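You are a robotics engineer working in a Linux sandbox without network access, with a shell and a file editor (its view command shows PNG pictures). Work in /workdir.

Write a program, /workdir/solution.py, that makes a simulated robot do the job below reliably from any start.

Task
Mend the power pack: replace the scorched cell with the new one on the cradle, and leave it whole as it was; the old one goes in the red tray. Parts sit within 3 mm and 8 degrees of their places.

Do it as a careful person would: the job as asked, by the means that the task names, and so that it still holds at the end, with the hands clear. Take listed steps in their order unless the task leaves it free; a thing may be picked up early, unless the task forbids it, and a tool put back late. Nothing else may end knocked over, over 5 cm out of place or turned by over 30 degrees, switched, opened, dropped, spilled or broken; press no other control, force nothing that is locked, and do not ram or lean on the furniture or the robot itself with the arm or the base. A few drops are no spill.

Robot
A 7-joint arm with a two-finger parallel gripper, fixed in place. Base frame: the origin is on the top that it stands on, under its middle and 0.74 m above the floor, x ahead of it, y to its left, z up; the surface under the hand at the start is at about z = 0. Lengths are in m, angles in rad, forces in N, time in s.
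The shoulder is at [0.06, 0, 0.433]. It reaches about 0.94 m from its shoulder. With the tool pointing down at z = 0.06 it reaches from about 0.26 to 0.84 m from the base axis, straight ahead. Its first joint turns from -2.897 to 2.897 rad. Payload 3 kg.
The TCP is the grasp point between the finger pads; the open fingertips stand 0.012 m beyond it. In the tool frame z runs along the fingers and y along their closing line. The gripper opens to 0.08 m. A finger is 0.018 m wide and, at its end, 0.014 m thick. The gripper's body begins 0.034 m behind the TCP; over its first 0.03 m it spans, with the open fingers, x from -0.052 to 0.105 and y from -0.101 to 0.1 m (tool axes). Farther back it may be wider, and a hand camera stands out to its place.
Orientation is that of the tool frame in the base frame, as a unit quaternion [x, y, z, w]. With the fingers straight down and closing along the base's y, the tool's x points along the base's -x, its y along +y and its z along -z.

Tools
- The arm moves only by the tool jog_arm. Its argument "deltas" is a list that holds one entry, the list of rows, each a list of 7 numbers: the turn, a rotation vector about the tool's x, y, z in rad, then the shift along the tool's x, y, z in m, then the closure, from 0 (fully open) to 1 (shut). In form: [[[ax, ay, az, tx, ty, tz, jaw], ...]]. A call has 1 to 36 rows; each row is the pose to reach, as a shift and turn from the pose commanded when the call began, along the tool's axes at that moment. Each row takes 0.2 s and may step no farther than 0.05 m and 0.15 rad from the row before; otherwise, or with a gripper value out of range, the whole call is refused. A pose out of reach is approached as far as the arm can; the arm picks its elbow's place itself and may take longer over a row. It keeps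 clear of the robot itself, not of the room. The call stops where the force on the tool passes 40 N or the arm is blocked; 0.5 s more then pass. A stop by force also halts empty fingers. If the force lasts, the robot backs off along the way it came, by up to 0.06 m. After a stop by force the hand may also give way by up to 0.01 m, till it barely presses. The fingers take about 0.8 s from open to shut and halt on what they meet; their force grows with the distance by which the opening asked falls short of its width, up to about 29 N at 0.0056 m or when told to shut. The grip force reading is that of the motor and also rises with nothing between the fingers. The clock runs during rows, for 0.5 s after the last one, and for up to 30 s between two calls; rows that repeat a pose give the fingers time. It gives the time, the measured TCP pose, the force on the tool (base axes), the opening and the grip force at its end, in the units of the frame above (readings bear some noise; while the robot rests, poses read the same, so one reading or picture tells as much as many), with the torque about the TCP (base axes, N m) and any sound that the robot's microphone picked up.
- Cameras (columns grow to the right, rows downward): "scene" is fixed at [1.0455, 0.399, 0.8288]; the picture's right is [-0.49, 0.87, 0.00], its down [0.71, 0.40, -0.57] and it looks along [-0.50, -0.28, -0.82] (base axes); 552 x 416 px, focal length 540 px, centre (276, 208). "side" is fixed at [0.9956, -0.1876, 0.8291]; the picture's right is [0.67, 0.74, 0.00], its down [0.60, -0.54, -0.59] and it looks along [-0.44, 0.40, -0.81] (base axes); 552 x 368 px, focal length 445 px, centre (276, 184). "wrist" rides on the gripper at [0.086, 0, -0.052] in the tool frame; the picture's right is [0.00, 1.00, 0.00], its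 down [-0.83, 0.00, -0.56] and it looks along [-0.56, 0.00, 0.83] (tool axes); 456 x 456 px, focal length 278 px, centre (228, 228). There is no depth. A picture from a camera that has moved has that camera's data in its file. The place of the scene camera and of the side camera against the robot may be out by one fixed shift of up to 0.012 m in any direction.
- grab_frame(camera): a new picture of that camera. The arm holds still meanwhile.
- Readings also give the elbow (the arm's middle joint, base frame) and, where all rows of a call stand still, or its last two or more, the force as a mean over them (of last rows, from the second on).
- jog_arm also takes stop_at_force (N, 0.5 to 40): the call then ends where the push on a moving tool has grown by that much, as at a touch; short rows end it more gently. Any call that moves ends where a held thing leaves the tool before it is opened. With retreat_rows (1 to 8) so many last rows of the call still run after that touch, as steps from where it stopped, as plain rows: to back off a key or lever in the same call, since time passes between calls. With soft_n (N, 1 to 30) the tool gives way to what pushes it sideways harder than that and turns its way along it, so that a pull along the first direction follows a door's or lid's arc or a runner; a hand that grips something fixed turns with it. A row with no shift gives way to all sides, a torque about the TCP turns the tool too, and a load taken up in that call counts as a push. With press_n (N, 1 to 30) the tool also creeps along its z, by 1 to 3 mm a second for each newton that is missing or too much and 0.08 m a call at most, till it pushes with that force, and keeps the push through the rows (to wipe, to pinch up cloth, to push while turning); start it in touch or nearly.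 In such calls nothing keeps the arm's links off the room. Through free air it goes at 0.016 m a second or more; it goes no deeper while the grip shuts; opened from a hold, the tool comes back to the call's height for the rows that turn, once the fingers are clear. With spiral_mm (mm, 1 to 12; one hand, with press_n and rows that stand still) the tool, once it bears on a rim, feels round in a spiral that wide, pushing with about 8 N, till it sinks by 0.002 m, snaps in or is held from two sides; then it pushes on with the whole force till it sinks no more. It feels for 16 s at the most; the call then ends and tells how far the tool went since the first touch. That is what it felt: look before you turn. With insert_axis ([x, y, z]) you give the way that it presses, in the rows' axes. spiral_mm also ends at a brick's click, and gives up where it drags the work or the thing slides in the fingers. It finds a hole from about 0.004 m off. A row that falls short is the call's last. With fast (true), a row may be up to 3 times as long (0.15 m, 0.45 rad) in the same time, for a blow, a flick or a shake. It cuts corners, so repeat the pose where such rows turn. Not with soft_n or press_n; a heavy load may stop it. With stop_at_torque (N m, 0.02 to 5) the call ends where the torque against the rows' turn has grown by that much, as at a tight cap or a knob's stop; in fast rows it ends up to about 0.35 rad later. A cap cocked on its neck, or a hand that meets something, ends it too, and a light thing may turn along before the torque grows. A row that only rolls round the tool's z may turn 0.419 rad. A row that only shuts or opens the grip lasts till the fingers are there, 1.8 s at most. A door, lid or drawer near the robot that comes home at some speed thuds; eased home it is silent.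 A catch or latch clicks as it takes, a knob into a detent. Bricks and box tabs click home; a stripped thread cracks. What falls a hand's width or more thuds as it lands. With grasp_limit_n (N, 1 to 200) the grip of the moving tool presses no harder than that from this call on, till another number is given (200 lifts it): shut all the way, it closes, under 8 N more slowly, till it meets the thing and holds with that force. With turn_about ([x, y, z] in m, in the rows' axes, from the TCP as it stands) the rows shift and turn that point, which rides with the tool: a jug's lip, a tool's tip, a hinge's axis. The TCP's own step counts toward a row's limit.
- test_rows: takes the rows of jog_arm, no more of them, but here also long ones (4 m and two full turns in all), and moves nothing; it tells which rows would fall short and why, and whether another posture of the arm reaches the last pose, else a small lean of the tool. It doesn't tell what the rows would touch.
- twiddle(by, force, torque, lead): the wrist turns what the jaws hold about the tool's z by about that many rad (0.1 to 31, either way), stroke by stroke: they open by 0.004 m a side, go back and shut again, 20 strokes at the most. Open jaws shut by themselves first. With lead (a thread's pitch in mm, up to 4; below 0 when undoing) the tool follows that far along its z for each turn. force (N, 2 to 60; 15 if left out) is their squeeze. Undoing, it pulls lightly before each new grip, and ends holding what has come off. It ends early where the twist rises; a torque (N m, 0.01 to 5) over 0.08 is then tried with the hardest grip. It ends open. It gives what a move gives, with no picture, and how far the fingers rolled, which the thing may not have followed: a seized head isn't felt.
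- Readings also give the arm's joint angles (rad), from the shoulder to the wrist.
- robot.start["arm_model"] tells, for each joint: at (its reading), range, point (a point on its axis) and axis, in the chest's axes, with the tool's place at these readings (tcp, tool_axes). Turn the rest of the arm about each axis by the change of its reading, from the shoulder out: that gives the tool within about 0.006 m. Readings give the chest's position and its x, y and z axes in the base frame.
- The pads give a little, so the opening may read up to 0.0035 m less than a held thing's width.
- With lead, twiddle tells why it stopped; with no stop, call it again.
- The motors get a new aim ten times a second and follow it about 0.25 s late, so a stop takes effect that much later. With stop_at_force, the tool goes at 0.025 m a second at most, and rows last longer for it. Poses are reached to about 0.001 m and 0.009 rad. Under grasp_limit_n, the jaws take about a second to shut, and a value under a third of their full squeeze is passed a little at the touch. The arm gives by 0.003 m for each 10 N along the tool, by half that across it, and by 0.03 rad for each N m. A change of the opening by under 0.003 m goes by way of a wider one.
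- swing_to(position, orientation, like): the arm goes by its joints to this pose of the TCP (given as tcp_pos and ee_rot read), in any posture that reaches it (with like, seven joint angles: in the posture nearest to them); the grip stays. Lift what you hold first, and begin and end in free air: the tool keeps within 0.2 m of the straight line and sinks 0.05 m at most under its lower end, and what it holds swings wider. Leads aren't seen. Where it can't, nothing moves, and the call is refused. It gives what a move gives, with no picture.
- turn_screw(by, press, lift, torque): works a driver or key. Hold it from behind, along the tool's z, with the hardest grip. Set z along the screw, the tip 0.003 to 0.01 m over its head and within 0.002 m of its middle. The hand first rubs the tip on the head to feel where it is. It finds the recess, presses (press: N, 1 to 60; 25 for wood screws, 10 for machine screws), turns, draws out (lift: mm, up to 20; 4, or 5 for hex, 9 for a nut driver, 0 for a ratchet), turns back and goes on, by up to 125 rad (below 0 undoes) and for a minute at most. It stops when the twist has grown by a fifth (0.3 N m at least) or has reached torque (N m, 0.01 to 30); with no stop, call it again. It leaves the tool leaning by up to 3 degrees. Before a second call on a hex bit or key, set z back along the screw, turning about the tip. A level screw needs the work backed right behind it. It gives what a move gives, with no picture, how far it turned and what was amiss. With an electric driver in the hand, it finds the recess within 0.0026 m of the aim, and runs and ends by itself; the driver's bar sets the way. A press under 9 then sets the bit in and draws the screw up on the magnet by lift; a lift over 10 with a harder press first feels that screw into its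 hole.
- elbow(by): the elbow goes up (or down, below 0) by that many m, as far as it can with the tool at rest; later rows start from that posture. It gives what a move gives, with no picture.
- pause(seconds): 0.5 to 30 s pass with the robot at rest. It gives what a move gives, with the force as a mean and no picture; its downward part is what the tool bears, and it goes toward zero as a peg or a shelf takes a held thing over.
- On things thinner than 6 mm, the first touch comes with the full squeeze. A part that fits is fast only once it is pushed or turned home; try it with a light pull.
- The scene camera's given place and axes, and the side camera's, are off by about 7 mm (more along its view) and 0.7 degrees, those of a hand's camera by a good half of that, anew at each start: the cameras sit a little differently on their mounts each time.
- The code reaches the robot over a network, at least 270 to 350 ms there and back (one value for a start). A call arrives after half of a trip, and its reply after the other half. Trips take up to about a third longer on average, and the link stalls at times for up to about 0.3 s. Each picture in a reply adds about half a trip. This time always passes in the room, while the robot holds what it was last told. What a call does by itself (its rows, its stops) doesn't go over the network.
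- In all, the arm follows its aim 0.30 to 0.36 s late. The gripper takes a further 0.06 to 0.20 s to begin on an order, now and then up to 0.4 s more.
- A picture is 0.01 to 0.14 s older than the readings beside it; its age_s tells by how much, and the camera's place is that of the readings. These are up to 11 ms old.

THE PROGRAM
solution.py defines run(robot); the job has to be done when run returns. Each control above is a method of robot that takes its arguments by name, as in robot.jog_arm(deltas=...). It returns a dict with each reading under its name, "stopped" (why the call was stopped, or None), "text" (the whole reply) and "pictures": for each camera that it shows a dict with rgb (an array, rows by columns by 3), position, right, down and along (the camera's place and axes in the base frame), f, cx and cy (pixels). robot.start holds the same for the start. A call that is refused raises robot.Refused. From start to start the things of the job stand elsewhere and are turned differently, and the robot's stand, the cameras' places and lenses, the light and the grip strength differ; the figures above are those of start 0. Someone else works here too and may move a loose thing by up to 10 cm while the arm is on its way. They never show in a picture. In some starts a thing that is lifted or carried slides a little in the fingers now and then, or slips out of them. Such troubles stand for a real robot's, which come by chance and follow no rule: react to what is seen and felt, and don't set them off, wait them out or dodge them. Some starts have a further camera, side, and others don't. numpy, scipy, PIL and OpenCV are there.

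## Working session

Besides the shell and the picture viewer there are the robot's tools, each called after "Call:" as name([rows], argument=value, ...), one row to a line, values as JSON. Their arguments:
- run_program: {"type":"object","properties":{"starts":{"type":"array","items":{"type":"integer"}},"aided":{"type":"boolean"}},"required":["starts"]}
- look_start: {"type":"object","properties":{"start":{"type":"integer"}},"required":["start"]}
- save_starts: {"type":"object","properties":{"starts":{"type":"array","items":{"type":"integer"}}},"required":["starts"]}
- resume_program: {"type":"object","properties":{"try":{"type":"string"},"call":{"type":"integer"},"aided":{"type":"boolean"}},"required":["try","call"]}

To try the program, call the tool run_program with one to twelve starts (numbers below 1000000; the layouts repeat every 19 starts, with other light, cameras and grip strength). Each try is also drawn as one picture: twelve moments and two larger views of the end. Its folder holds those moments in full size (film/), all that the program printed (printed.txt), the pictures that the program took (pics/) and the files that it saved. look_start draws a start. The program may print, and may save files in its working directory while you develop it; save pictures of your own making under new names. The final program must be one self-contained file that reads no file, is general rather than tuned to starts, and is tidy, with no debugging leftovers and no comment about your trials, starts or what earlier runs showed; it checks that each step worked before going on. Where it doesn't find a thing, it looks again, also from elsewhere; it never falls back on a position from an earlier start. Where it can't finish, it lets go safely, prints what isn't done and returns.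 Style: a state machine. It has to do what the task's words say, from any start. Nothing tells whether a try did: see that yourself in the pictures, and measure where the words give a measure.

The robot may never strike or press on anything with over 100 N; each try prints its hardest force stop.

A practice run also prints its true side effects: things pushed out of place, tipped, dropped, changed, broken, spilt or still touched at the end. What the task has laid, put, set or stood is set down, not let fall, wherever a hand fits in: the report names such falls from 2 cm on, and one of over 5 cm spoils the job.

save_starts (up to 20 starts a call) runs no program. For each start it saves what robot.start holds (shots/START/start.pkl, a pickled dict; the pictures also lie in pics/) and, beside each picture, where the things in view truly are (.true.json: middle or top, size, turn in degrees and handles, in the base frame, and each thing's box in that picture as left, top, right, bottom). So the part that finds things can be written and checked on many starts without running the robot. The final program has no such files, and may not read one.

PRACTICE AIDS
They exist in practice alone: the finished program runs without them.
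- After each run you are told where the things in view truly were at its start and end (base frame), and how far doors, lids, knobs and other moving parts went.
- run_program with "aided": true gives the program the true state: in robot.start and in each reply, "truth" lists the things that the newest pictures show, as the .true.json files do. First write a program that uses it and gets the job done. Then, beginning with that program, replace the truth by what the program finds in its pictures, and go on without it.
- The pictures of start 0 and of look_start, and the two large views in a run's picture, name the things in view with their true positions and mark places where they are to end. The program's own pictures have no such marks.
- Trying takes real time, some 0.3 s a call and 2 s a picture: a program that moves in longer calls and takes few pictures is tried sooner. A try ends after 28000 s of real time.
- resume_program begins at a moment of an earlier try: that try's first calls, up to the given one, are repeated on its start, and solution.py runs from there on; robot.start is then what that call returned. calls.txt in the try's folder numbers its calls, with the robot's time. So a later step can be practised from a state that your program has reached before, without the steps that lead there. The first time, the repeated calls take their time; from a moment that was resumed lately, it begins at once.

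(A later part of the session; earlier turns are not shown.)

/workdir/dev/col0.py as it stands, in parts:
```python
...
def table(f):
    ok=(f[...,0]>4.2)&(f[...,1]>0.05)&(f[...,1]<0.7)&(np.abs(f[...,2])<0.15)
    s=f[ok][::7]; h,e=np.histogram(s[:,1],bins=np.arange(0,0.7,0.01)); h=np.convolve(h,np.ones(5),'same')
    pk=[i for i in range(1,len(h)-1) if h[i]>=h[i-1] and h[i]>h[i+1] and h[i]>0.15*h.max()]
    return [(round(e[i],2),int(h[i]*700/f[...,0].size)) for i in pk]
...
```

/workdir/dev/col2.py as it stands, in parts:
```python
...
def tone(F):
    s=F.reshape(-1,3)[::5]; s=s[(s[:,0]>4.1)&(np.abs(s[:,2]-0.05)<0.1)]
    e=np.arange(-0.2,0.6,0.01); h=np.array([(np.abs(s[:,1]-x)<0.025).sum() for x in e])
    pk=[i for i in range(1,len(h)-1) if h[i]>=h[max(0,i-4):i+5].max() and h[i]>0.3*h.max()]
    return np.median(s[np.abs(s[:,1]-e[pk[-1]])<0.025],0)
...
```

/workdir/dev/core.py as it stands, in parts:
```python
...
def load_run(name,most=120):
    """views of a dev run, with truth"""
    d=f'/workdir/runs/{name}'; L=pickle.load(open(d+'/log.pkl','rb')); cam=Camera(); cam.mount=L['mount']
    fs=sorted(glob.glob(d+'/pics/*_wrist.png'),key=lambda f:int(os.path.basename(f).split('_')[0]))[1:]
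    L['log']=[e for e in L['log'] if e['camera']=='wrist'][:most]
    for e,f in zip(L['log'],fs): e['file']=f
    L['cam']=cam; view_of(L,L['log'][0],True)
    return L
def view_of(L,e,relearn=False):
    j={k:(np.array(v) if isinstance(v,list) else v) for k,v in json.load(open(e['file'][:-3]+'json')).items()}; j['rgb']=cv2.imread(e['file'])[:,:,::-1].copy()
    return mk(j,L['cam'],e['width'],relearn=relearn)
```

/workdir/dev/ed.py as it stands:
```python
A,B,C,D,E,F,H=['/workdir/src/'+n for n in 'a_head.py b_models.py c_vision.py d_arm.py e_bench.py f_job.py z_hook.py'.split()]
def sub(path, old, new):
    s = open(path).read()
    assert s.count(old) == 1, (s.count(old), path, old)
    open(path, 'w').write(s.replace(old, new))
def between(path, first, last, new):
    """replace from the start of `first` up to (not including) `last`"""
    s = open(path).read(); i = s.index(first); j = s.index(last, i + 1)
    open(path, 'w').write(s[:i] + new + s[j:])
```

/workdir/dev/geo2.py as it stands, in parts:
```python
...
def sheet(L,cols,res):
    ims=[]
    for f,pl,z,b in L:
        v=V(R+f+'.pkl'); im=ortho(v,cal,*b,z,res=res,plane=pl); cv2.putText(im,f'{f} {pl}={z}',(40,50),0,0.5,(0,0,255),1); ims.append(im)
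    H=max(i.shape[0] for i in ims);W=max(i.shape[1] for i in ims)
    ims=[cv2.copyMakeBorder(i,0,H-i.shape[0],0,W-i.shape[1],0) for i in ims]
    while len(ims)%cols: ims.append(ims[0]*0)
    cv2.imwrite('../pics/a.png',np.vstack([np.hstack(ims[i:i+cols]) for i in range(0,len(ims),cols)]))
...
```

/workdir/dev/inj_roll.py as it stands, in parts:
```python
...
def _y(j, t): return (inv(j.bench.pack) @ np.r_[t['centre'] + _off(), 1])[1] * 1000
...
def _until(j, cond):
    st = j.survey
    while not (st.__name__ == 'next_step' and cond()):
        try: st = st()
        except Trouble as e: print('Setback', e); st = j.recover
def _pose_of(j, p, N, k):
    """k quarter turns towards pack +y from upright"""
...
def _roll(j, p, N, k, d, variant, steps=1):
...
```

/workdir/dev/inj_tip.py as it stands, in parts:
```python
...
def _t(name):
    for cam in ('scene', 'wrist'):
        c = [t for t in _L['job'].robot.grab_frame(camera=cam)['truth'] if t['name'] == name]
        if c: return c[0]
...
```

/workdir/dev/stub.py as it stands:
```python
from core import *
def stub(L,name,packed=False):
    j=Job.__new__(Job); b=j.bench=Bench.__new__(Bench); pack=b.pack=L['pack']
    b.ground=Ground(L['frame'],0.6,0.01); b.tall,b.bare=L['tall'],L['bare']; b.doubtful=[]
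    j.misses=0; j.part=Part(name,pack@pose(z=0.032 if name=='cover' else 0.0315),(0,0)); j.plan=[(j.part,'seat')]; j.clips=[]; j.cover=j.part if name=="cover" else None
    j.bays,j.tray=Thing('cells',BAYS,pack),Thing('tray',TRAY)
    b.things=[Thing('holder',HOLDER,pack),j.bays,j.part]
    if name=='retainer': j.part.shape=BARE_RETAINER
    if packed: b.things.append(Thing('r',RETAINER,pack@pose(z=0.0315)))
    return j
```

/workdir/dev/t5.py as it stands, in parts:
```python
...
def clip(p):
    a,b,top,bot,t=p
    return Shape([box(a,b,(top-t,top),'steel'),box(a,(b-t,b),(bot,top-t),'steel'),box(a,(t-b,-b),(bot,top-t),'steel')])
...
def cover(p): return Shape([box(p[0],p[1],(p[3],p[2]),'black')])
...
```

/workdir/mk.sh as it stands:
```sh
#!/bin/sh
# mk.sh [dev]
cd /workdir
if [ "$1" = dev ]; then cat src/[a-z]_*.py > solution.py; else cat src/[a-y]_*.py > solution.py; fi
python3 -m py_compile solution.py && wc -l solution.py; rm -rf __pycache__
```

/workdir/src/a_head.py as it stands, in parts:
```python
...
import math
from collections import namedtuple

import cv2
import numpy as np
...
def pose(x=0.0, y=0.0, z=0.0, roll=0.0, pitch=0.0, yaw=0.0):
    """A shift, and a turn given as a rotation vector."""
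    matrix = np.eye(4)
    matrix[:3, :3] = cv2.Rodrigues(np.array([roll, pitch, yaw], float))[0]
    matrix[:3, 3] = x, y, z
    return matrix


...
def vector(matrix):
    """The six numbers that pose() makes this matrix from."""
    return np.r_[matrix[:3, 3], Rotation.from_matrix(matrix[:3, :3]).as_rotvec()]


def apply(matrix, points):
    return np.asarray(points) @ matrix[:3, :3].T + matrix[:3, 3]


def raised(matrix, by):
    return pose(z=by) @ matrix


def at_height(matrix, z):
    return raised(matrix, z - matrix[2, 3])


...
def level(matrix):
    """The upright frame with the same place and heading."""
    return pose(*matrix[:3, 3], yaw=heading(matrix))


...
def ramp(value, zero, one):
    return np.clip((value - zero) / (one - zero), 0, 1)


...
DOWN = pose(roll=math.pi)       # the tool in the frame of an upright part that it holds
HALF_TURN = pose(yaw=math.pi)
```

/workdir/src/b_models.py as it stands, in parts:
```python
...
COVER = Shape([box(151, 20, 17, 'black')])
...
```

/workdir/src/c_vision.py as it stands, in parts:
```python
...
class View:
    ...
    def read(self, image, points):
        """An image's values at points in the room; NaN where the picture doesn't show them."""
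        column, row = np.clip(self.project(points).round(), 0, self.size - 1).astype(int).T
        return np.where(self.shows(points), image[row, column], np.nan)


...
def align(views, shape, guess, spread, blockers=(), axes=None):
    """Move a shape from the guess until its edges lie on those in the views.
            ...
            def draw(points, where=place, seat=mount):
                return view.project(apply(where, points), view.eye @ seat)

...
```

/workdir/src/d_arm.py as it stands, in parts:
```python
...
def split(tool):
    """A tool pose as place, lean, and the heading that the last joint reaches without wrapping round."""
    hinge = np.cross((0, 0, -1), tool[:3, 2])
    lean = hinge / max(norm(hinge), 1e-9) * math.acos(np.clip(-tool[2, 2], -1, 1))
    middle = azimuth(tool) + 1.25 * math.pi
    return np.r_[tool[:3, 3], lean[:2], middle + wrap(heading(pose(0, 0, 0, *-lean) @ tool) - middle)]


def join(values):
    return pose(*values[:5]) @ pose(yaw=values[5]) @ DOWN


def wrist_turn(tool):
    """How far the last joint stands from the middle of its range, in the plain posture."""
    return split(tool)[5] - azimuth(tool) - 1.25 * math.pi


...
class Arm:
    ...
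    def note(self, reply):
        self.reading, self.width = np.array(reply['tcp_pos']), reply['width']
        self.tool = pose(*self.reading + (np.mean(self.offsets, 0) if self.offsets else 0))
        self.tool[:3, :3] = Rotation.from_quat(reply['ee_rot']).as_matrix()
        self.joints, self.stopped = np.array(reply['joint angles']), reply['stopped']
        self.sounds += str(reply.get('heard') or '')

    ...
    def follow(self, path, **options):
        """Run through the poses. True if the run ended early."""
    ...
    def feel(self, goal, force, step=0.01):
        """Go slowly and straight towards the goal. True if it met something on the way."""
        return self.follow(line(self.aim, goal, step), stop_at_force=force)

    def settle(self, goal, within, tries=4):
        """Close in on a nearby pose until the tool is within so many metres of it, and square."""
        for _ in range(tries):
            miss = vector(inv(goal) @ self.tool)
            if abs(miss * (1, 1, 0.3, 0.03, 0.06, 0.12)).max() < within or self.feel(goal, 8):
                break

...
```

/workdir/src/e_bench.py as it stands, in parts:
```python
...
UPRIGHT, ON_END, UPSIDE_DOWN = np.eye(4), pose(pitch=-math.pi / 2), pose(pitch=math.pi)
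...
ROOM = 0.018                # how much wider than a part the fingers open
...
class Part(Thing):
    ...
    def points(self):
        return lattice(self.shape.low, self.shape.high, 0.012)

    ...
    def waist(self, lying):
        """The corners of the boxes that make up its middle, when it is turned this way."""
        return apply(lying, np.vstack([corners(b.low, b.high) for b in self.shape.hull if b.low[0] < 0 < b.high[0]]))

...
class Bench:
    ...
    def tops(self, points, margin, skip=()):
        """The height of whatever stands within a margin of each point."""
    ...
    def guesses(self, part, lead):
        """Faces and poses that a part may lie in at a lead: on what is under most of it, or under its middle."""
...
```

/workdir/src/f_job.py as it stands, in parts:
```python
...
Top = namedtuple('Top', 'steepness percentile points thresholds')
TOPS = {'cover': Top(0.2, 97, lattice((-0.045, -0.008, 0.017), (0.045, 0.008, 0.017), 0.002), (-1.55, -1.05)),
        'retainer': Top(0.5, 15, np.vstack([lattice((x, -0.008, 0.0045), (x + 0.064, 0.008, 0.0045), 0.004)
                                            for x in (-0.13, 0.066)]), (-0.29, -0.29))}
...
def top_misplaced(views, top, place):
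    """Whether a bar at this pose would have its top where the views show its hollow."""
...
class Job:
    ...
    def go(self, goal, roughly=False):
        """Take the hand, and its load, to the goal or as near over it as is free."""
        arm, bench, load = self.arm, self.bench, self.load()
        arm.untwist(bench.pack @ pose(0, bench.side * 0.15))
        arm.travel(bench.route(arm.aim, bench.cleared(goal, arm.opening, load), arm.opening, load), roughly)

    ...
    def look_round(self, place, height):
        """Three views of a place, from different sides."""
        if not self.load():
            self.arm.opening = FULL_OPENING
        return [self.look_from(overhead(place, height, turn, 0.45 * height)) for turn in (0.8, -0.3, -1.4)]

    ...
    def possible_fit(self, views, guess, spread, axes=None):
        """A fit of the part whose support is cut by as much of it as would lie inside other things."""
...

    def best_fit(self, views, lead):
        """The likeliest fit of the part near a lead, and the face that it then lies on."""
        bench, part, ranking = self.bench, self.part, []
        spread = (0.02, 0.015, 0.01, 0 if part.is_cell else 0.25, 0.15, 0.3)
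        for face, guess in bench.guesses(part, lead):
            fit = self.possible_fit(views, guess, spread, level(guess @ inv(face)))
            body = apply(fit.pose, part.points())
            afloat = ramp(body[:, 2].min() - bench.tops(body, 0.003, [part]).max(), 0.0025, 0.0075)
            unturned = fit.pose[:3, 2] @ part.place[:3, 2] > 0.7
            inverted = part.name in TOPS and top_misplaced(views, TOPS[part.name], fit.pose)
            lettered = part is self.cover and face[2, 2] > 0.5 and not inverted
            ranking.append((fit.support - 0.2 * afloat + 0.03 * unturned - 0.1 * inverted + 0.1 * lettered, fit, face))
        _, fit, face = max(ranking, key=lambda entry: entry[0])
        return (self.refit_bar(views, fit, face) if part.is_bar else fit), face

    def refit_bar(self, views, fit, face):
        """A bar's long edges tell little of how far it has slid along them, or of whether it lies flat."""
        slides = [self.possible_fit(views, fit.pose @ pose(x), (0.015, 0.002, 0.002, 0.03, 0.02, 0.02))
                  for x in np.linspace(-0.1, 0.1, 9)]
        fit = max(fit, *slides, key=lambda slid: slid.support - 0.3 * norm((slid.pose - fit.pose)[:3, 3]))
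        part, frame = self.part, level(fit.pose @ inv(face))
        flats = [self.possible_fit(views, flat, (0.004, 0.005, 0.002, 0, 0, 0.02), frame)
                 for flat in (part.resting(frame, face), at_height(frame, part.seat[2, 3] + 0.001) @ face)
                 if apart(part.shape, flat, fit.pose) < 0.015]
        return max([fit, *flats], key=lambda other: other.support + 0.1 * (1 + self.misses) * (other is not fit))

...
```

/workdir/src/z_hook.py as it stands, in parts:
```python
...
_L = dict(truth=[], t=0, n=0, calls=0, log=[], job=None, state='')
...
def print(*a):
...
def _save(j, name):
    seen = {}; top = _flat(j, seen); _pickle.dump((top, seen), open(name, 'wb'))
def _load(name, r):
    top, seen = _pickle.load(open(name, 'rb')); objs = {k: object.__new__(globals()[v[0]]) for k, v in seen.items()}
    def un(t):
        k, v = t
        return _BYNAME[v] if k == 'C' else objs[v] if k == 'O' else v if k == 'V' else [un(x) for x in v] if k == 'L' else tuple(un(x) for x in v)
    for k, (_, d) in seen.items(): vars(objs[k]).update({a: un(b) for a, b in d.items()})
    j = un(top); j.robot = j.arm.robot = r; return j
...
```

Call:
run_program(starts=[124,126,127,128,129,130,131], aided=true)

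```text
start 124: the program ran to its end; ended at 511 s after 273 calls; force stops 0; side effects: none; picture: runs/050_start124/film.png
truly, at the start (base frame, m): cell middle [0.488, 0.064, 0.009], turned -130.0 degrees; battery cover middle [0.5, 0.135, 0.032], turned 180.0 degrees; scrap top [0.795, 0.135, 0.004], turned 180.0 degrees; cradle middle [0.22, 0.15, 0.008], turned 180.0 degrees; red tray middle [0.795, 0.135, 0.011], turned 180.0 degrees; leaflet middle [0.528, -0.182, 0.133], turned 178.0 degrees
truly, at the end (base frame, m): cell middle [0.535, 0.136, 0.024], turned 180.0 degrees; battery cover middle [0.5, 0.135, 0.032], turned -180.0 degrees; scorched cell middle [0.799, 0.132, 0.013], turned -169.0 degrees; scrap top [0.795, 0.135, 0.004], turned -180.0 degrees; cradle middle [0.22, 0.15, 0.008], turned 180.0 degrees; leaflet middle [0.528, -0.182, 0.133], turned 178.0 degrees; red tray middle [0.795, 0.135, 0.011], turned -180.0 degrees
357 NOTE inject ('cover', 'seat', 0.0, 0.02, 0.075, 0, 0, -0.2)
402 cover lies (-11.2 -109.6 17.0 | 0 0 -69) tilt 180
511 The pack is mended.
END t 510.6 calls 273 pics 69 setbacks 3 1x part left fingers; 2x cover had fallen over

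start 126: the program ran to its end; ended at 1441 s after 722 calls; force stops 0; side effects: none; picture: runs/050_start126/film.png
truly, at the start (base frame, m): cell middle [0.461, 0.341, 0.009], turned -66.0 degrees; battery cover middle [0.47, 0.166, 0.032], turned -135.0 degrees; scrap top [0.679, 0.375, 0.004], turned -135.0 degrees; leaflet middle [0.628, -0.046, 0.133], turned -136.0 degrees; cradle middle [0.262, -0.021, 0.008], turned -135.0 degrees; tape measure middle [0.467, -0.368, 0.033], turned -160.0 degrees
truly, at the end (base frame, m): cell middle [0.496, 0.191, 0.024], turned -135.0 degrees; cell retainer middle [0.471, 0.166, 0.033], turned -135.0 degrees; protection board middle [0.471, 0.166, 0.041], turned -135.0 degrees; steel clip middle [0.546, 0.241, 0.027], turned -135.0 degrees; steel clip middle [0.395, 0.091, 0.027], turned -135.0 degrees; battery cover middle [0.329, 0.336, 0.017], turned -135.0 degrees; scorched cell middle [0.683, 0.378, 0.013], turned -149.0 degrees; scrap top [0.679, 0.375, 0.004], turned -135.0 degrees; red tray middle [0.679, 0.375, 0.011], turned -135.0 degrees; cradle middle [0.262, -0.021, 0.008], turned -135.0 degrees
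58 NOTE inject ('cover', 'aside', 0.0, 0.012, 0.075, 0, 0, 0.0)
98 cover lies (-4.0 -77.3 17.0 | 0 0 -34) tilt 180
1100 cover lies (17.3 -164.9 20.0 | 0 0 1) tilt 90
Not done
END t 1441.2 calls 719 pics 171 setbacks 25 1x part left fingers; 17x cover had fallen over; 4x cover needs a better grip; 3x cover did not go in

start 127: the program ran to its end; ended at 738 s after 361 calls; force stops 0; side effects: none; picture: runs/050_start127/film.png
truly, at the start (base frame, m): cell middle [0.139, 0.496, 0.009], turned -12.0 degrees; battery cover middle [0.329, 0.378, 0.032], turned -135.0 degrees; scrap top [0.537, 0.587, 0.004], turned -135.0 degrees; cradle middle [0.12, 0.191, 0.008], turned -135.0 degrees
truly, at the end (base frame, m): cell middle [0.354, 0.404, 0.024], turned -135.0 degrees; battery cover middle [0.329, 0.378, 0.032], turned -135.0 degrees; scorched cell middle [0.539, 0.592, 0.013], turned -129.0 degrees; scrap top [0.537, 0.587, 0.004], turned -135.0 degrees; leaflet middle [0.465, 0.193, 0.133], turned -152.0 degrees; cradle middle [0.12, 0.191, 0.008], turned -135.0 degrees; red tray middle [0.537, 0.587, 0.011], turned -135.0 degrees
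61 NOTE inject ('cover', 'aside', 0.01, 0.018, 0.075, 0, 0, -0.05)
104 cover lies (6.4 -101.3 17.0 | 0 0 0) tilt 180
513 clip lies (-61.5 -157.9 11.0 | 0 0 18) tilt 0
737 The pack is mended.
END t 737.4 calls 360 pics 94 setbacks 6 2x part left fingers; 3x cover had fallen over; 1x clip needs a better grip

start 128: the program ran to its end; ended at 514 s after 256 calls; force stops 0; side effects: none; picture: runs/050_start128/film.png
truly, at the start (base frame, m): cell middle [0.279, 0.386, 0.009], turned 97.0 degrees; battery cover middle [0.165, 0.5, 0.032], turned -90.0 degrees; scrap top [0.165, 0.795, 0.004], turned -90.0 degrees; cradle middle [0.15, 0.22, 0.008], turned -90.0 degrees
truly, at the end (base frame, m): cell middle [0.165, 0.535, 0.024], turned -90.0 degrees; battery cover middle [0.165, 0.5, 0.032], turned -90.0 degrees; scorched cell middle [0.161, 0.785, 0.013], turned -97.0 degrees; scrap top [0.165, 0.795, 0.004], turned -90.0 degrees; cradle middle [0.15, 0.22, 0.008], turned -90.0 degrees; leaflet middle [0.468, 0.552, 0.133], turned -98.0 degrees; red tray middle [0.165, 0.795, 0.011], turned -90.0 degrees
56 NOTE inject ('cover', 'aside', -0.01, 0.025, 0.075, 0, 0, 0.05)
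98 cover lies (-16.2 -103.3 17.0 | 0 0 -70) tilt 180
514 The pack is mended.
END t 514.3 calls 255 pics 69 setbacks 3 1x part left fingers; 2x cover had fallen over

start 129: the program ran to its end; ended at 1275 s after 637 calls; force stops 0; side effects: none; picture: runs/050_start129/film.png
truly, at the start (base frame, m): cell middle [0.233, 0.142, 0.009], turned -29.0 degrees; battery cover middle [0.47, 0.166, 0.032], turned -135.0 degrees; scrap top [0.679, 0.375, 0.004], turned -135.0 degrees; leaflet middle [0.587, -0.075, 0.133], turned -147.0 degrees; tape measure middle [0.467, -0.368, 0.033], turned -160.0 degrees; cradle middle [0.262, -0.021, 0.008], turned -135.0 degrees
truly, at the end (base frame, m): cell middle [0.495, 0.191, 0.024], turned -135.0 degrees; cell retainer middle [0.47, 0.166, 0.033], turned -135.0 degrees; protection board middle [0.47, 0.165, 0.041], turned -135.0 degrees; steel clip middle [0.546, 0.241, 0.027], turned -135.0 degrees; steel clip middle [0.395, 0.091, 0.027], turned -135.0 degrees; battery cover middle [0.312, 0.379, 0.02], turned -135.0 degrees; scrap top [0.679, 0.375, 0.004], turned -135.0 degrees; red tray middle [0.679, 0.375, 0.011], turned -135.0 degrees; cradle middle [0.262, -0.021, 0.008], turned -135.0 degrees
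53 NOTE inject ('cover', 'aside', 0.02, 0.035, 0.075, 0, 0, 0.0)
92 cover lies (15.1 -117.1 17.0 | 0 0 1) tilt 180
382 new cell lies (-112.2 -46.4 9.0 | 0 0 1) tilt 83
Not done
END t 1275.2 calls 635 pics 168 setbacks 25 2x part left fingers; 15x cover had fallen over; 2x new cell needs a better grip; 1x new cell lay too close to something; 3x cover did not go in; 2x cover needs a better grip

start 130: the program ran to its end; ended at 1009 s after 510 calls; force stops 0; side effects: none; picture: runs/050_start130/film.png
truly, at the start (base frame, m): cell middle [0.149, 0.494, 0.009], turned -71.0 degrees; battery cover middle [0.258, 0.378, 0.032], turned -135.0 degrees; scrap top [0.467, 0.587, 0.004], turned -135.0 degrees; leaflet middle [0.351, 0.16, 0.133], turned -122.0 degrees; red tray middle [0.467, 0.587, 0.011], turned -135.0 degrees
truly, at the end (base frame, m): cell middle [0.283, 0.404, 0.024], turned -135.0 degrees; battery cover middle [0.258, 0.378, 0.032], turned -135.0 degrees; scorched cell middle [0.471, 0.594, 0.013], turned -124.0 degrees; scrap top [0.467, 0.587, 0.004], turned -135.0 degrees; leaflet middle [0.351, 0.16, 0.133], turned -122.0 degrees; cradle middle [0.05, 0.191, 0.008], turned -135.0 degrees; red tray middle [0.467, 0.587, 0.011], turned -135.0 degrees
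56 NOTE inject ('cover', 'aside', 0.0, 0.045, 0.075, 0, 0, 0.0)
1009 The pack is mended.
END t 1008.6 calls 499 pics 137 setbacks 13 1x part left fingers; 2x clip needs a better grip; 7x cover had fallen over; 3x cover needs a better grip

start 131: the program ran to its end; ended at 1572 s after 731 calls; force stops 0; side effects: none; picture: runs/050_start131/film.png
truly, at the start (base frame, m): cell middle [0.402, -0.011, 0.009], turned 39.0 degrees; battery cover middle [0.47, 0.166, 0.032], turned -135.0 degrees; scrap top [0.679, 0.375, 0.004], turned -135.0 degrees; leaflet middle [0.614, -0.108, 0.133], turned -119.0 degrees; cradle middle [0.262, -0.021, 0.008], turned -135.0 degrees; tape measure middle [0.467, -0.367, 0.033], turned -160.0 degrees
truly, at the end (base frame, m): cell middle [0.495, 0.191, 0.024], turned -135.0 degrees; cell middle [0.445, 0.141, 0.024], turned -135.0 degrees; cell retainer middle [0.47, 0.166, 0.033], turned -135.0 degrees; protection board middle [0.47, 0.166, 0.041], turned -135.0 degrees; steel clip middle [0.546, 0.241, 0.027], turned -135.0 degrees; battery cover middle [0.417, 0.259, 0.02], turned -133.0 degrees; scorched cell middle [0.686, 0.377, 0.013], turned -148.0 degrees; scrap top [0.682, 0.373, 0.004], turned -134.0 degrees; red tray middle [0.682, 0.373, 0.011], turned -134.0 degrees; cradle middle [0.262, -0.021, 0.008], turned -135.0 degrees; leaflet middle [0.614, -0.108, 0.133], turned -119.0 degrees
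56 NOTE inject ('cover', 'aside', 0.0, -0.008, 0.075, 0, 0, 0.0)
Not done
END t 1571.7 calls 731 pics 203 setbacks 25 2x part left fingers; 1x fingers met something over cover; 1x new cell needs a better grip; 3x retainer had fallen over; 2x retainer needs a better grip; 13x cover had fallen over; 3x cover needs a better grip
```

```bash
cd /workdir; cat > dev/seq.py <<'EOF'
import re,sys,math
from scipy.spatial.transform import Rotation as R
import numpy as np
part=sys.argv[1]
for run in sys.argv[2:]:
    out=[];st=None
    for l in open(f'/workdir/runs/{run}/log.txt'):
        m=re.match(r' *([\d.]+) c(\d+) (\w+) (\w+)',l)
        if m:
            st=m[3] if m[4]==part else None
            if st in('tip','grasp','nudge','insert'): out.append(st.upper()[:3])
            continue
        m=re.match(r' *fit#(\d+) ([\d.]+) moved\[.*?\] \((\S+) (\S+) (\S+) \| (\S+) (\S+) (\S+)\)(?:.*true-est\[(\S+) (\S+).*tilt (\d+))?',l)
        if m and st=='locate':
            M=R.from_rotvec(np.array([float(m[i]) for i in(6,7,8)])/1000).as_matrix()
            out.append(f"| #{m[1]} y{float(m[4]):.0f} {math.degrees(math.atan2(-M[1,2],M[2,2])):.0f}/{m[11]} e{m[10]}")
        if st=='tip' and 'touch' in l: out.append('t'+l.split()[5])
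        if st=='tip' and 'STOP' in l: out.append('STOP')
    print(run,' '.join(out))
EOF
python3 dev/seq.py cover 050_start126 050_start129 050_start130 050_start131
```

```text
050_start126 | #10 y0 -0/0 e-0.5 GRA | #18 y-78 180/180 e-0.6 GRA | #61 y-229 -180/180 e-0.2 TIP t1.7 | #65 y-266 -90/90 e-0.6 TIP t2.3 | #69 y-289 -90/90 e-0.1 GRA | #76 y-220 -90/90 e-0.4 TIP t2.3 | #80 y-243 -90/90 e-0.3 TIP t2.5 | #84 y-266 -90/90 e-0.5 GRA | #91 y-220 -90/90 e0.1 TIP t2.2 | #95 y-241 -90/90 e-0.8 TIP t2.1 | #99 y-263 -90/90 e-0.2 TIP t2.5 | #103 y-286 -90/90 e0.5 GRA | #110 y-240 -90/90 e0.3 TIP t2.3 | #114 y-262 -90/90 e0.0 TIP t2.0 | #118 y-285 90/90 e-0.6 TIP t2.1 | #122 y-259 -180/180 e-0.5 TIP | #126 y-294 -90/90 e-0.3 GRA | #133 y-210 -90/90 e44.9 | #140 y-165 -90/90 e-0.5 TIP t2.1 | #144 y-188 -90/90 e-0.5 TIP t2.3 | #148 y-212 90/90 e-0.0 TIP t2.2 | #152 y-184 180/180 e-0.3 TIP t1.7 | #156 y-220 -90/90 e-0.3 TIP t2.4 | #160 y-244 90/90 e-0.6 TIP t2.3 | #164 y-218 0/180 e-0.6 GRA INS INS INS
050_start129 | #10 y0 0/0 e-0.2 GRA | #18 y-118 -180/180 e0.1 TIP t1.6 | #22 y-81 90/90 e0.0 GRA | #90 y-220 90/90 e0.1 TIP t2.1 | #94 y-195 90/90 e-0.4 TIP t1.9 | #98 y-172 -90/90 e0.2 TIP t2.2 | #102 y-198 -0/180 e-0.2 GRA INS INS INS | #114 y-220 -180/180 e-0.2 TIP t1.5 | #118 y-256 -90/90 e-0.0 TIP t2.0 | #122 y-280 90/90 e0.3 TIP t2.1 | #126 y-253 180/180 e-0.1 TIP t1.6 | #130 y-291 -90/90 e-0.2 GRA | #137 y-221 -90/90 e-0.2 TIP t2.1 | #141 y-244 -90/90 e-0.3 TIP t2.3 | #145 y-265 90/90 e0.0 TIP t2.3 | #149 y-239 180/180 e0.2 TIP t1.7 | #153 y-279 90/90 e0.1 TIP t2.2 | #157 y-252 -180/180 e-0.3 TIP t1.5 | #161 y-291 -90/90 e0.5 GRA | #168 y-240 -90/90 e0.1 TIP t2.2
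050_start130 | #10 y0 0/0 e-0.4 GRA | #18 y-124 180/None eNone GRA | #85 y-250 -180/None eNone TIP t1.7 | #89 y-287 -90/90 e0.3 GRA | #96 y-221 -90/90 e0.0 TIP t2.1 | #100 y-244 -90/90 e0.4 TIP t2.1 | #104 y-268 -90/90 e0.3 GRA | #111 y-219 -90/90 e-0.0 TIP t2.2 | #115 y-243 -90/90 e0.2 TIP t2.1 | #119 y-266 -90/90 e-0.4 GRA | #126 y-220 -90/90 e-0.0 TIP t2.2 | #130 y-243 -90/90 e0.2 TIP t2.1 | #134 y-270 -0/0 e-0.5 GRA INS
050_start131 | #10 y0 0/0 e-0.3 GRA | #18 y71 180/None eNone GRA | #25 y100 180/180 e-0.4 GRA | #134 y-220 -180/None eNone TIP | #138 y-256 -90/90 e-0.2 TIP t2.3 | #142 y-279 -90/90 e-0.2 GRA | #149 y-220 -90/90 e0.2 TIP t2.2 | #153 y-244 -90/90 e0.2 TIP t2.2 | #157 y-269 -90/90 e0.6 GRA | #164 y-239 -90/90 e-0.3 TIP t2.4 | #168 y-263 90/90 e-0.4 TIP t2.1 | #172 y-236 180/180 e-0.3 TIP t1.6 | #176 y-273 -90/90 e-0.1 GRA | #183 y-220 -90/90 e-0.6 TIP t2.3 | #187 y-244 90/90 e0.2 TIP t2.1 | #191 y-216 -180/180 e-0.4 TIP t1.4 | #195 y-177 90/90 e-0.2 TIP t2.1 | #199 y-153 90/90 e-0.3 TIP t2.4 | #203 y-128 90/90 e-0.4 TIP t2.0
```

```bash
cd /workdir; cat dev/inj_tip.py | head -40; cat > dev/inj_tip2.py <<'EOF'
exec(open('/workdir/dev/inj_roll.py').read(), globals())
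COVERTEST = True
N = 'battery cover'
def stroke(wayf, depth0=None, probe_every=0, lean=0.0, force=15):
    def variant(j, p, flip, probe):
        arm = j.arm; place = p.place @ flip; log = []
        frame = at_height(level(place), 0); _, edge, top = p.waist(inv(frame) @ place).max(0)
        arm.opening = p.kind.width + ROOM
        def tools(turn): return [frame @ pose(0, edge + y, z, roll=lean) @ pose(0, -arm.opening / 2, 0.012) @ DOWN @ turn for y, z in wayf(top)]
        way = min((tools(t) for t in (UPRIGHT, HALF_TURN)), key=lambda w: abs(wrist_turn(w[0]) + 0.8))
        j.go(way[0]); y0 = _y(j, _t(N)) if probe_every else 0
        arm.feel(raised(way[0], 0.004), 6); arm.settle(raised(way[0], 0.004), 0.0005)
        f0 = arm.force
        arm.feel(raised(way[0], -0.002), 3, 0.001)
        def pr():
            tipp = inv(frame @ pose(0, edge)) @ arm.tool; s = np.sign(tipp[1, 1]); q = apply(tipp, (0, s * arm.opening / 2, 0.012))
            f = frame[:3, :3].T @ (arm.force - f0); t = _t(N); d = np.sign(frame[:3, 1] @ j.bench.pack[:3, 1])
            log.append(f"({q[1]*1000:.1f},{q[2]*1000:.1f}) " + (f"{t['tilt']}° y{d*(_y(j, t) - y0):.0f}" if t else '-') + f" f{f[1]:.1f},{f[2]:.1f}")
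        if probe_every: pr()
        depth = np.clip(way[0][2, 3] - arm.tool[2, 3] + 0.001, 0, 0.0025) if depth0 is None else way[0][2, 3] - arm.tool[2, 3] + depth0
        path = [raised(tool, -depth) for tool in way]; n = probe_every or len(path); stopped = False
        for i in range(0, len(path), n):
            stopped |= arm.follow(path[i:i + n], stop_at_force=force)
            if probe_every: pr()
        if log: print('NOTE', ' | '.join(log))
        return 's' * stopped
    return variant
def present(top):
    lap = 0.003 + 0.125 * top
    way = [(-lap + (top + 0.001) * math.sin(a), top * math.cos(a) + 0.002 * math.sin(a)) for a in np.linspace(0, 1.3, 16)]
    return way + [(way[-1][0] + c, way[-1][1]) for c in (0.003, 0.006, 0.01, 0.016)]
EOF
cat > dev/inject.py <<'EOF'
exec(open('/workdir/dev/inj_tip2.py').read(), globals())
def _main(j, r):
    _until(j, lambda: j.cover.at == 'aside')
    k = _roll(j, j.cover, N, 0, 1, stroke(present)); print('NOTE', _res)
    _save(j, 'job.pkl'); print('NOTE saved', _L['t'], _L['calls'])
    k = _roll(j, j.cover, N, k, -1, stroke(present, probe_every=2)); print('NOTE', _res)
EOF
```

```text
exec(open('/workdir/dev/inj_base.py').read(), globals())
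def _t(name):
    for cam in ('scene', 'wrist'):
        c = [t for t in _L['job'].robot.grab_frame(camera=cam)['truth'] if t['name'] == name]
        if c: return c[0]
def _frame(name):
    t = _t(name); j = _L['job']
    if t is None: j.arm.opening = 0.08; j.go(raised(j.arm.aim, 0.08)); t = _t(name)
    f = at_height(pose(*t['centre'] + _off(), yaw=math.radians(t['yaw'])), 0)
    if f[:2, 0] @ j.bench.pack[:2, 0] < 0: f = f @ HALF_TURN
    print('NOTE', name, _pk(f), t['tilt'], t['foot_top_z'])
    return f, t
def _cycle(j, p, N, n):
    for k in range(n):
        frame, t = _frame(N); j.part, j.goal = p, 'aside'; p.leads = []
        a = t['tilt']; face = UPRIGHT if a < 45 else DOWN if a > 135 else pose(roll=math.pi / 2 if _prev.get(N) == 'down' else -math.pi / 2)
        _prev[N] = 'down' if a > 135 else 'up'
        mid = (p.shape.low + p.shape.high) / 2
        p.face = face; p.place = raised(frame, sum(t['foot_top_z']) / 2) @ face @ pose(*-mid)
        if k == 0:
            st = j.grasp
            try:
                while st.__name__ != 'next_step': st = st()
            except Trouble as e: print('NOTE', e); j.arm.rise(0.04)
        else:
            try: j.tip()
            except Trouble as e: j.arm.rise(0.04)
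        j.look_round(p.place, 0.15 + 0.6 * p.shape.high[0])
    frame, t = _frame(N)
_prev = {}
def _main(j, r):
    j = _load(f'/workdir/runs/024_start{_START}/job2.pkl', r); _L['job'] = j; j.arm.note(r.start)
    for p, _ in j.plan: p.is_bar = p.kind.faces is BAR_FACES
    _cycle(j, j.cover, 'battery cover', 3)
```

Call:
run_program(starts=[126], aided=true)

```text
start 126: the program ran to its end; ended at 111 s after 71 calls; force stops 0; side effects: none; picture: runs/051_start126/film.png
truly, at the start (base frame, m): cell middle [0.461, 0.341, 0.009], turned -66.0 degrees; battery cover middle [0.47, 0.166, 0.032], turned -135.0 degrees; scrap top [0.679, 0.375, 0.004], turned -135.0 degrees; leaflet middle [0.628, -0.046, 0.133], turned -136.0 degrees; cradle middle [0.262, -0.021, 0.008], turned -135.0 degrees; tape measure middle [0.467, -0.368, 0.033], turned -160.0 degrees
truly, at the end (base frame, m): cell middle [0.461, 0.341, 0.009], turned -66.0 degrees; cell retainer middle [0.47, 0.166, 0.033], turned -135.0 degrees; protection board middle [0.47, 0.166, 0.041], turned -135.0 degrees; steel clip middle [0.546, 0.241, 0.027], turned -135.0 degrees; steel clip middle [0.395, 0.091, 0.027], turned -135.0 degrees; battery cover middle [0.31, 0.358, 0.02], turned -142.0 degrees; scrap top [0.679, 0.375, 0.004], turned -135.0 degrees; red tray middle [0.679, 0.375, 0.011], turned -135.0 degrees; cradle middle [0.262, -0.021, 0.008], turned -135.0 degrees
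81 NOTE {'0>1': ['X18']}
81 NOTE saved 81.2 42
108 NOTE (-5.9,33.6) 180° y-0 f1.4,0.0 | (-5.4,33.8) 178° y1 f-0.1,2.6 | (0.7,32.4) 168° y4 f1.2,2.9 | (6.7,30.9) 157° y8 f1.4,2.2 | (12.7,26.6) 139° y13 f1.2,-1.4 | (18.7,23.7) 132° y16 f-0.0,-1.0 | (21.4,19.1) 121° y21 f-0.5,-0.3 | (24.2,14.1) 90° y37 f1.0,-0.7 | (26.1,9.1) 90° y37 f-0.3,-0.5 | (31.5,8.8) 90° y37 f1.0,-1.0 | (41.9,9.1) 90° y37 f0.8,0.0
110 NOTE {'0>1': ['X18'], '2>1': ['ok37']}
END t 110.1 calls 71 pics 28 setbacks 0
```

```bash
cd /workdir; cp runs/051_start126/job.pkl dev/job126.pkl; cat > dev/inject.py <<'EOF'
exec(open('/workdir/dev/inj_tip2.py').read(), globals())
def _main(j, r):
    j = _load('/workdir/dev/job126.pkl', r); _L['job'] = j; j.arm.note(r.start); j.arm.aim = j.arm.tool
    k = _roll(j, j.cover, N, 1, -1, stroke(present, probe_every=1)); print('NOTE', _res)
EOF
```

```text
(no output)
```

Call:
resume_program(try="051_start126", call=71, aided=true)

```text
start 126: the program ran to its end; ended at 157 s after 52 calls; force stops 0; side effects: none; picture: runs/052_start126/film.png
truly, at the start (base frame, m): cell middle [0.461, 0.341, 0.009], turned -66.0 degrees; battery cover middle [0.47, 0.166, 0.032], turned -135.0 degrees; scrap top [0.679, 0.375, 0.004], turned -135.0 degrees; leaflet middle [0.628, -0.046, 0.133], turned -136.0 degrees; cradle middle [0.262, -0.021, 0.008], turned -135.0 degrees; tape measure middle [0.467, -0.368, 0.033], turned -160.0 degrees
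truly, at the end (base frame, m): cell middle [0.461, 0.341, 0.009], turned -66.0 degrees; cell retainer middle [0.47, 0.166, 0.033], turned -135.0 degrees; protection board middle [0.47, 0.166, 0.041], turned -135.0 degrees; steel clip middle [0.546, 0.241, 0.027], turned -135.0 degrees; steel clip middle [0.395, 0.091, 0.027], turned -135.0 degrees; battery cover middle [0.295, 0.379, 0.017], turned -142.0 degrees; scrap top [0.679, 0.375, 0.004], turned -135.0 degrees; red tray middle [0.679, 0.375, 0.011], turned -135.0 degrees; cradle middle [0.262, -0.021, 0.008], turned -135.0 degrees
154 NOTE (-8.8,40.2) 90° y-1 f0.4,1.1 | (-7.6,40.2) 90° y1 f-1.8,3.2 | (-3.9,40.6) 85° y2 f-0.7,4.8 | (-0.1,40.7) 80° y4 f-1.4,6.7 | (2.9,40.5) 75° y6 f-0.2,7.4 | (6.9,39.9) 68° y9 f0.6,10.1 | (10.9,39.0) 63° y11 f1.0,10.3 | (11.6,31.2) 36° y8 f-0.3,1.8 | (14.6,31.4) 0° y11 f-1.1,0.5 | (17.5,30.5) 0° y11 f-0.3,-0.2 | (19.8,28.8) 0° y11 f0.2,0.4 | (22.1,26.5) 0° y11 f-0.1,0.6 | (24.4,22.4) 0° y11 f0.3,0.6 | (27.1,19.8) 0° y11 f0.9,0.4 | (28.4,17.5) 0° y11 f0.2,0.2 | (29.3,14.3) 0° y11 f-0.0,0.0 | (31.2,12.3) 0° y11 f1.0,0.5 | (34.4,12.0) 0° y13 f0.1,-0.5 | (37.7,12.7) 0° y17 f-0.2,0.6 | (42.1,11.6) 0° y21 f-0.1,0.0 | (46.3,10.8) 0° y25 f-0.4,0.3
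156 NOTE {'1>0': ['ok25']}
END t 156.2 calls 52 pics 24 setbacks 0
```

```bash
cd /workdir/dev; cat > t_top.py <<'EOF'
from stub import *
import sys
ims=[]
for a in sys.argv[1:]:
  run,ns=a.split(':'); L=load_run(run,900)
  for n in map(int,ns.split(',')):
    es=[e for e in L['log'] if n-3<=e['n']<n]; vs=[view_of(L,e) for e in es]
    t=[t for e in L['log'] if n-3<=e['n']<=n for t in e['truth'] if t['name']=='battery cover'][0]; k=t['tilt']
    T=at_height(pose(*np.array(t['centre'])+L['offset'],yaw=math.radians(t['yaw'])),0.02 if k==90 else 0.017)
    if T[:2,0]@L['pack'][:2,0]<0: T=T@HALF_TURN
    P=align(vs,COVER,T@pose(roll=-math.radians(k)),(0.004,0.004,0,0,0,0.02),axes=T).pose
    top=TOPS['cover']; out=[]
    for v in vs:
        for side in (1,-1):
            eye=(inv(P)@v.eye)[:3,3]; light=v.read(v.tone[...,0],apply(P,side*top.points)); st=(side*eye[2]-0.017)/norm(eye)
            if st>0.1: out.append(f"[{side} st{st:.2f} {np.round(np.nanpercentile(light,[15,50,97]).astype(float),2).tolist()} T{np.round(v.camera.table.astype(float),2).tolist()}]")
        ims.append(draw(v,[],g=0.55))
    print(run,n,k,*out)
sheet(ims[:9],3,scale=0.8)
EOF
python3 t_top.py 050_start126:114,118,164,148,160 050_start129:98,102,122,153 050_start131:168,187
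```

```text
050_start126 114 90 [1 st0.24 [-1.45, -1.36, -1.16] T[4.79, 0.22, 0.08]] [-1 st0.38 [-2.04, -1.93, -1.84] T[4.79, 0.22, 0.08]]
050_start126 118 90 [1 st0.26 [-1.47, -1.38, -1.16] T[4.83, 0.22, 0.08]] [-1 st0.37 [-2.0, -1.9, -1.82] T[4.83, 0.22, 0.08]]
050_start126 164 180 [-1 st0.82 [-2.61, -2.49, -2.35] T[4.74, 0.22, 0.08]] [-1 st0.84 [-2.25, -2.2, -2.1] T[4.74, 0.22, 0.08]] [-1 st0.85 [-2.45, -2.37, -2.04] T[4.74, 0.22, 0.08]]
050_start126 148 90 [1 st0.23 [-1.41, -1.35, -1.15] T[4.67, 0.22, 0.08]] [-1 st0.38 [-2.11, -2.01, -1.91] T[4.67, 0.22, 0.08]]
050_start126 160 90 [1 st0.26 [-1.48, -1.4, -1.2] T[4.77, 0.22, 0.08]] [-1 st0.36 [-2.03, -1.94, -1.84] T[4.77, 0.22, 0.08]]
050_start129 98 90 [1 st0.30 [-2.36, -2.33, -2.28] T[4.94, 0.3, 0.05]] [-1 st0.34 [-1.27, -1.19, -0.46] T[4.94, 0.3, 0.05]]
050_start129 102 180 [-1 st0.83 [-2.61, -2.36, -2.16] T[5.0, 0.3, 0.05]] [-1 st0.81 [-2.24, -2.15, -2.01] T[5.0, 0.3, 0.05]] [-1 st0.80 [-2.35, -2.25, -1.94] T[5.0, 0.3, 0.05]]
050_start129 122 90 [1 st0.29 [-1.51, -1.38, -1.07] T[4.93, 0.3, 0.05]] [-1 st0.40 [-2.09, -1.9, -1.77] T[4.93, 0.3, 0.05]]
050_start129 153 90 [1 st0.34 [-1.6, -1.46, -1.04] T[4.9, 0.3, 0.05]] [-1 st0.35 [-2.03, -1.86, -1.75] T[4.9, 0.3, 0.05]]
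050_start131 168 90 [1 st0.27 [-1.36, -1.26, -1.0] T[4.66, 0.29, 0.06]] [-1 st0.38 [-2.21, -2.05, -1.88] T[4.66, 0.29, 0.06]]
050_start131 187 90 [1 st0.24 [-1.32, -1.22, -1.02] T[4.5, 0.29, 0.06]] [-1 st0.39 [-2.07, -1.93, -1.82] T[4.5, 0.29, 0.06]]
```

View /workdir/pics/a.png

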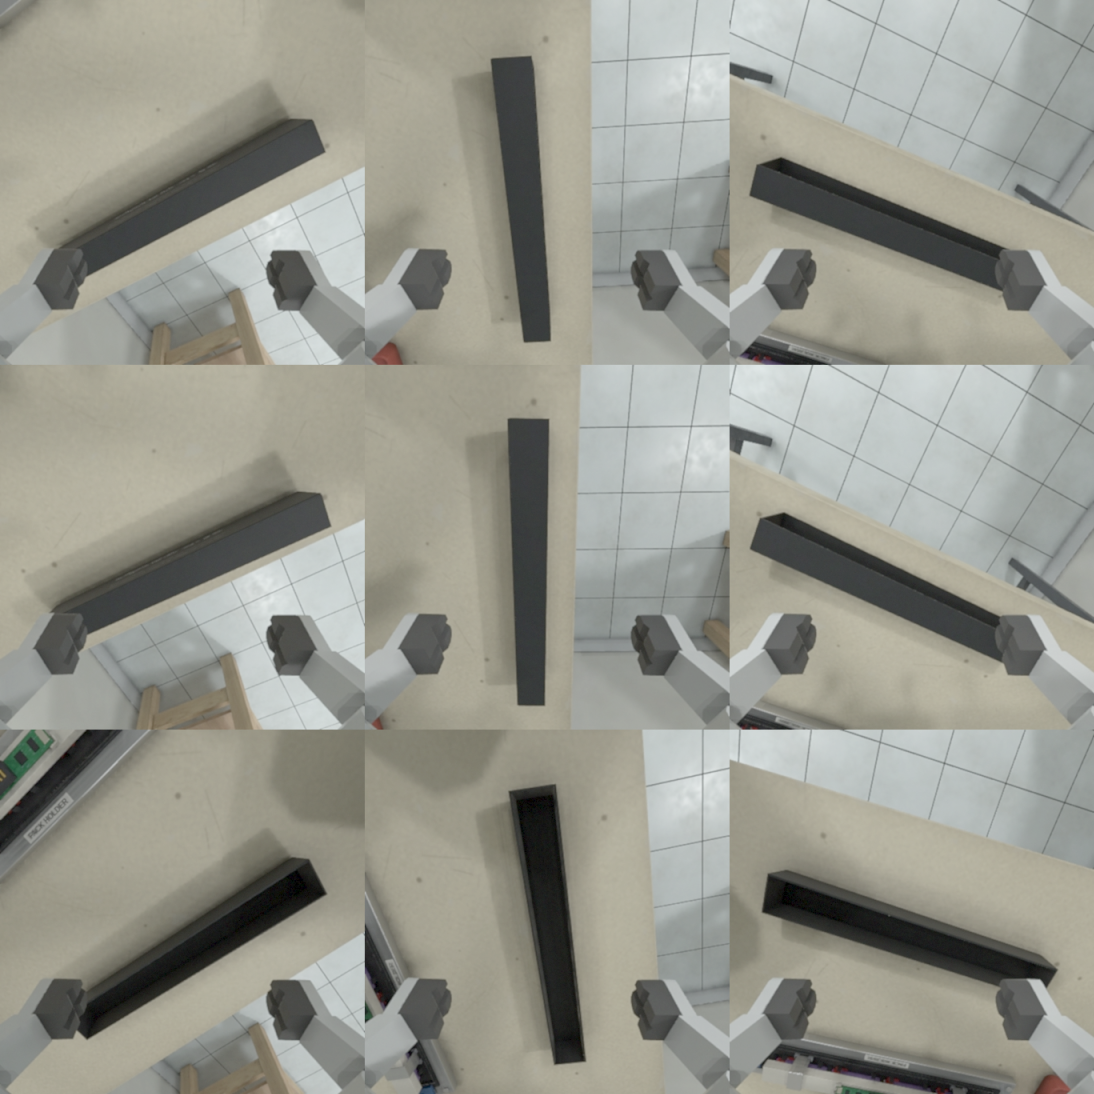

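```bash
cd /workdir/dev; cat > p7.py <<'EOF'
from ed import *
between(F, "    def best_fit(self, views, lead):", "    def refit_bar(", '''    def rated_fit(self, views, face, guess):
        """A rating of how likely it is that the part lies near this guess, with the fit and the face."""
        part = self.part
        spread = (0.02, 0.015, 0.01, 0 if part.is_cell else 0.25, 0.15, 0.3)
        fit = self.possible_fit(views, guess, spread, level(guess @ inv(face)))
        body = apply(fit.pose, part.points())
        afloat = ramp(body[:, 2].min() - self.bench.tops(body, 0.003, [part]).max(), 0.0025, 0.0075)
        unturned = fit.pose[:3, 2] @ part.place[:3, 2] > 0.7
        inverted = part.name in TOPS and top_misplaced(views, TOPS[part.name], fit.pose)
        lettered = part is self.cover and face[2, 2] > 0.5 and not inverted
        return fit.support - 0.2 * afloat + 0.03 * unturned - 0.1 * inverted + 0.1 * lettered, fit, face

    def best_fit(self, views, lead):
        """The likeliest fit of the part near a lead, and the face that it then lies on."""
        ranking = [self.rated_fit(views, *guess) for guess in self.bench.guesses(self.part, lead)]
        _, fit, face = max(ranking, key=itemgetter(0))
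        if not self.part.is_bar:
            return fit, face
        quarters = [pose(roll=quarter * math.pi / 2) for quarter in range(4)]      # its faces look much alike
        ranking += [self.rated_fit(views, face @ roll, fit.pose @ roll) for roll in quarters]
        _, fit, face = max(ranking, key=itemgetter(0))
        return self.refit_bar(views, fit, face), face

''')
sub(A, "from collections import namedtuple\n", "from collections import namedtuple\nfrom operator import itemgetter\n")
sub(F, "(-1.55, -1.05)", "(-1.55, -0.8)")
EOF
python3 p7.py; cd ..; ./mk.sh dev; cat >> dev/inj_tip2.py <<'EOF'
def arc_down(lap, last, sink=0.0, back=0.0):
    def way(top):
        w = [(-lap * math.cos(a) + top * math.sin(a), lap * math.sin(a) + top * math.cos(a) - sink * a / last) for a in np.linspace(0, last, 8)]
        y, z = w[-1]; n = 10
        w += [(y - back * i / n, z + (0.3 * top - z) * i / n) for i in range(1, n + 1)]
        return w + [(w[-1][0] + c, w[-1][1]) for c in (0.003, 0.006)]
    return way
def signed(j, p, k):
    if abs(k) != 1: return k
    place = _pose_of(j, p, N, 1)[0]
    return -1 if top_misplaced(j.look_round(place, 0.24), TOPS['cover'], place) else 1
def recentre(j, p, k):
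    p.place, p.face, t = _pose_of(j, p, N, k); v = vector(inv(j.bench.pack) @ p.place @ inv(p.face))
    if abs(abs(v[1]) - 0.19) > 0.04 or abs(v[5]) > 0.25:
        j.part, j.goal = p, 'aside'; p.spot = (-0.02, 0.19); p.leads = []; st = j.grasp
        while st.__name__ != 'next_step': st = st()
def trials(j, k, variants, rounds):
    p = j.cover; out = {}; todo = {1: [], 2: []}
    try:
        for n in range(rounds):
            recentre(j, p, k)
            if k == 0: d = 1 if _y(j, _pose_of(j, p, N, 0)[2]) < j.bench.side * 190 else -1; name, v = 'reset', variants[list(variants)[n % len(variants)]]
            else:
                if not todo[abs(k)]: todo[abs(k)] = list(variants)
                name = todo[abs(k)].pop(0); v = variants[name]; d = -int(np.sign(k))
            _res.clear(); k2 = signed(j, p, _roll(j, p, N, k, d, v)); mv = _re.sub('^[a-zA-Z]+', '', list(_res.values())[0][0])
            out.setdefault(f'{abs(k)}:{name}', []).append(('ok' if (k2 - k - d) % 4 == 0 else 'F' if k2 == k else 'X') + mv); k = k2
    finally: print('NOTE', '; '.join(f"{a} {','.join(b)}" for a, b in sorted(out.items())))
EOF
cat > dev/inject.py <<'EOF'
exec(open('/workdir/dev/inj_tip2.py').read(), globals())
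def _main(j, r):
    _until(j, lambda: j.cover.at == 'aside')
    trials(j, 0, dict(a=stroke(arc_down(0.008, 0.55)), b=stroke(arc_down(0.008, 0.75, 0.001)), c=stroke(arc_down(0.005, 0.5, 0.001, -0.004))), 22)
EOF
```

```text
1765 solution.py
```

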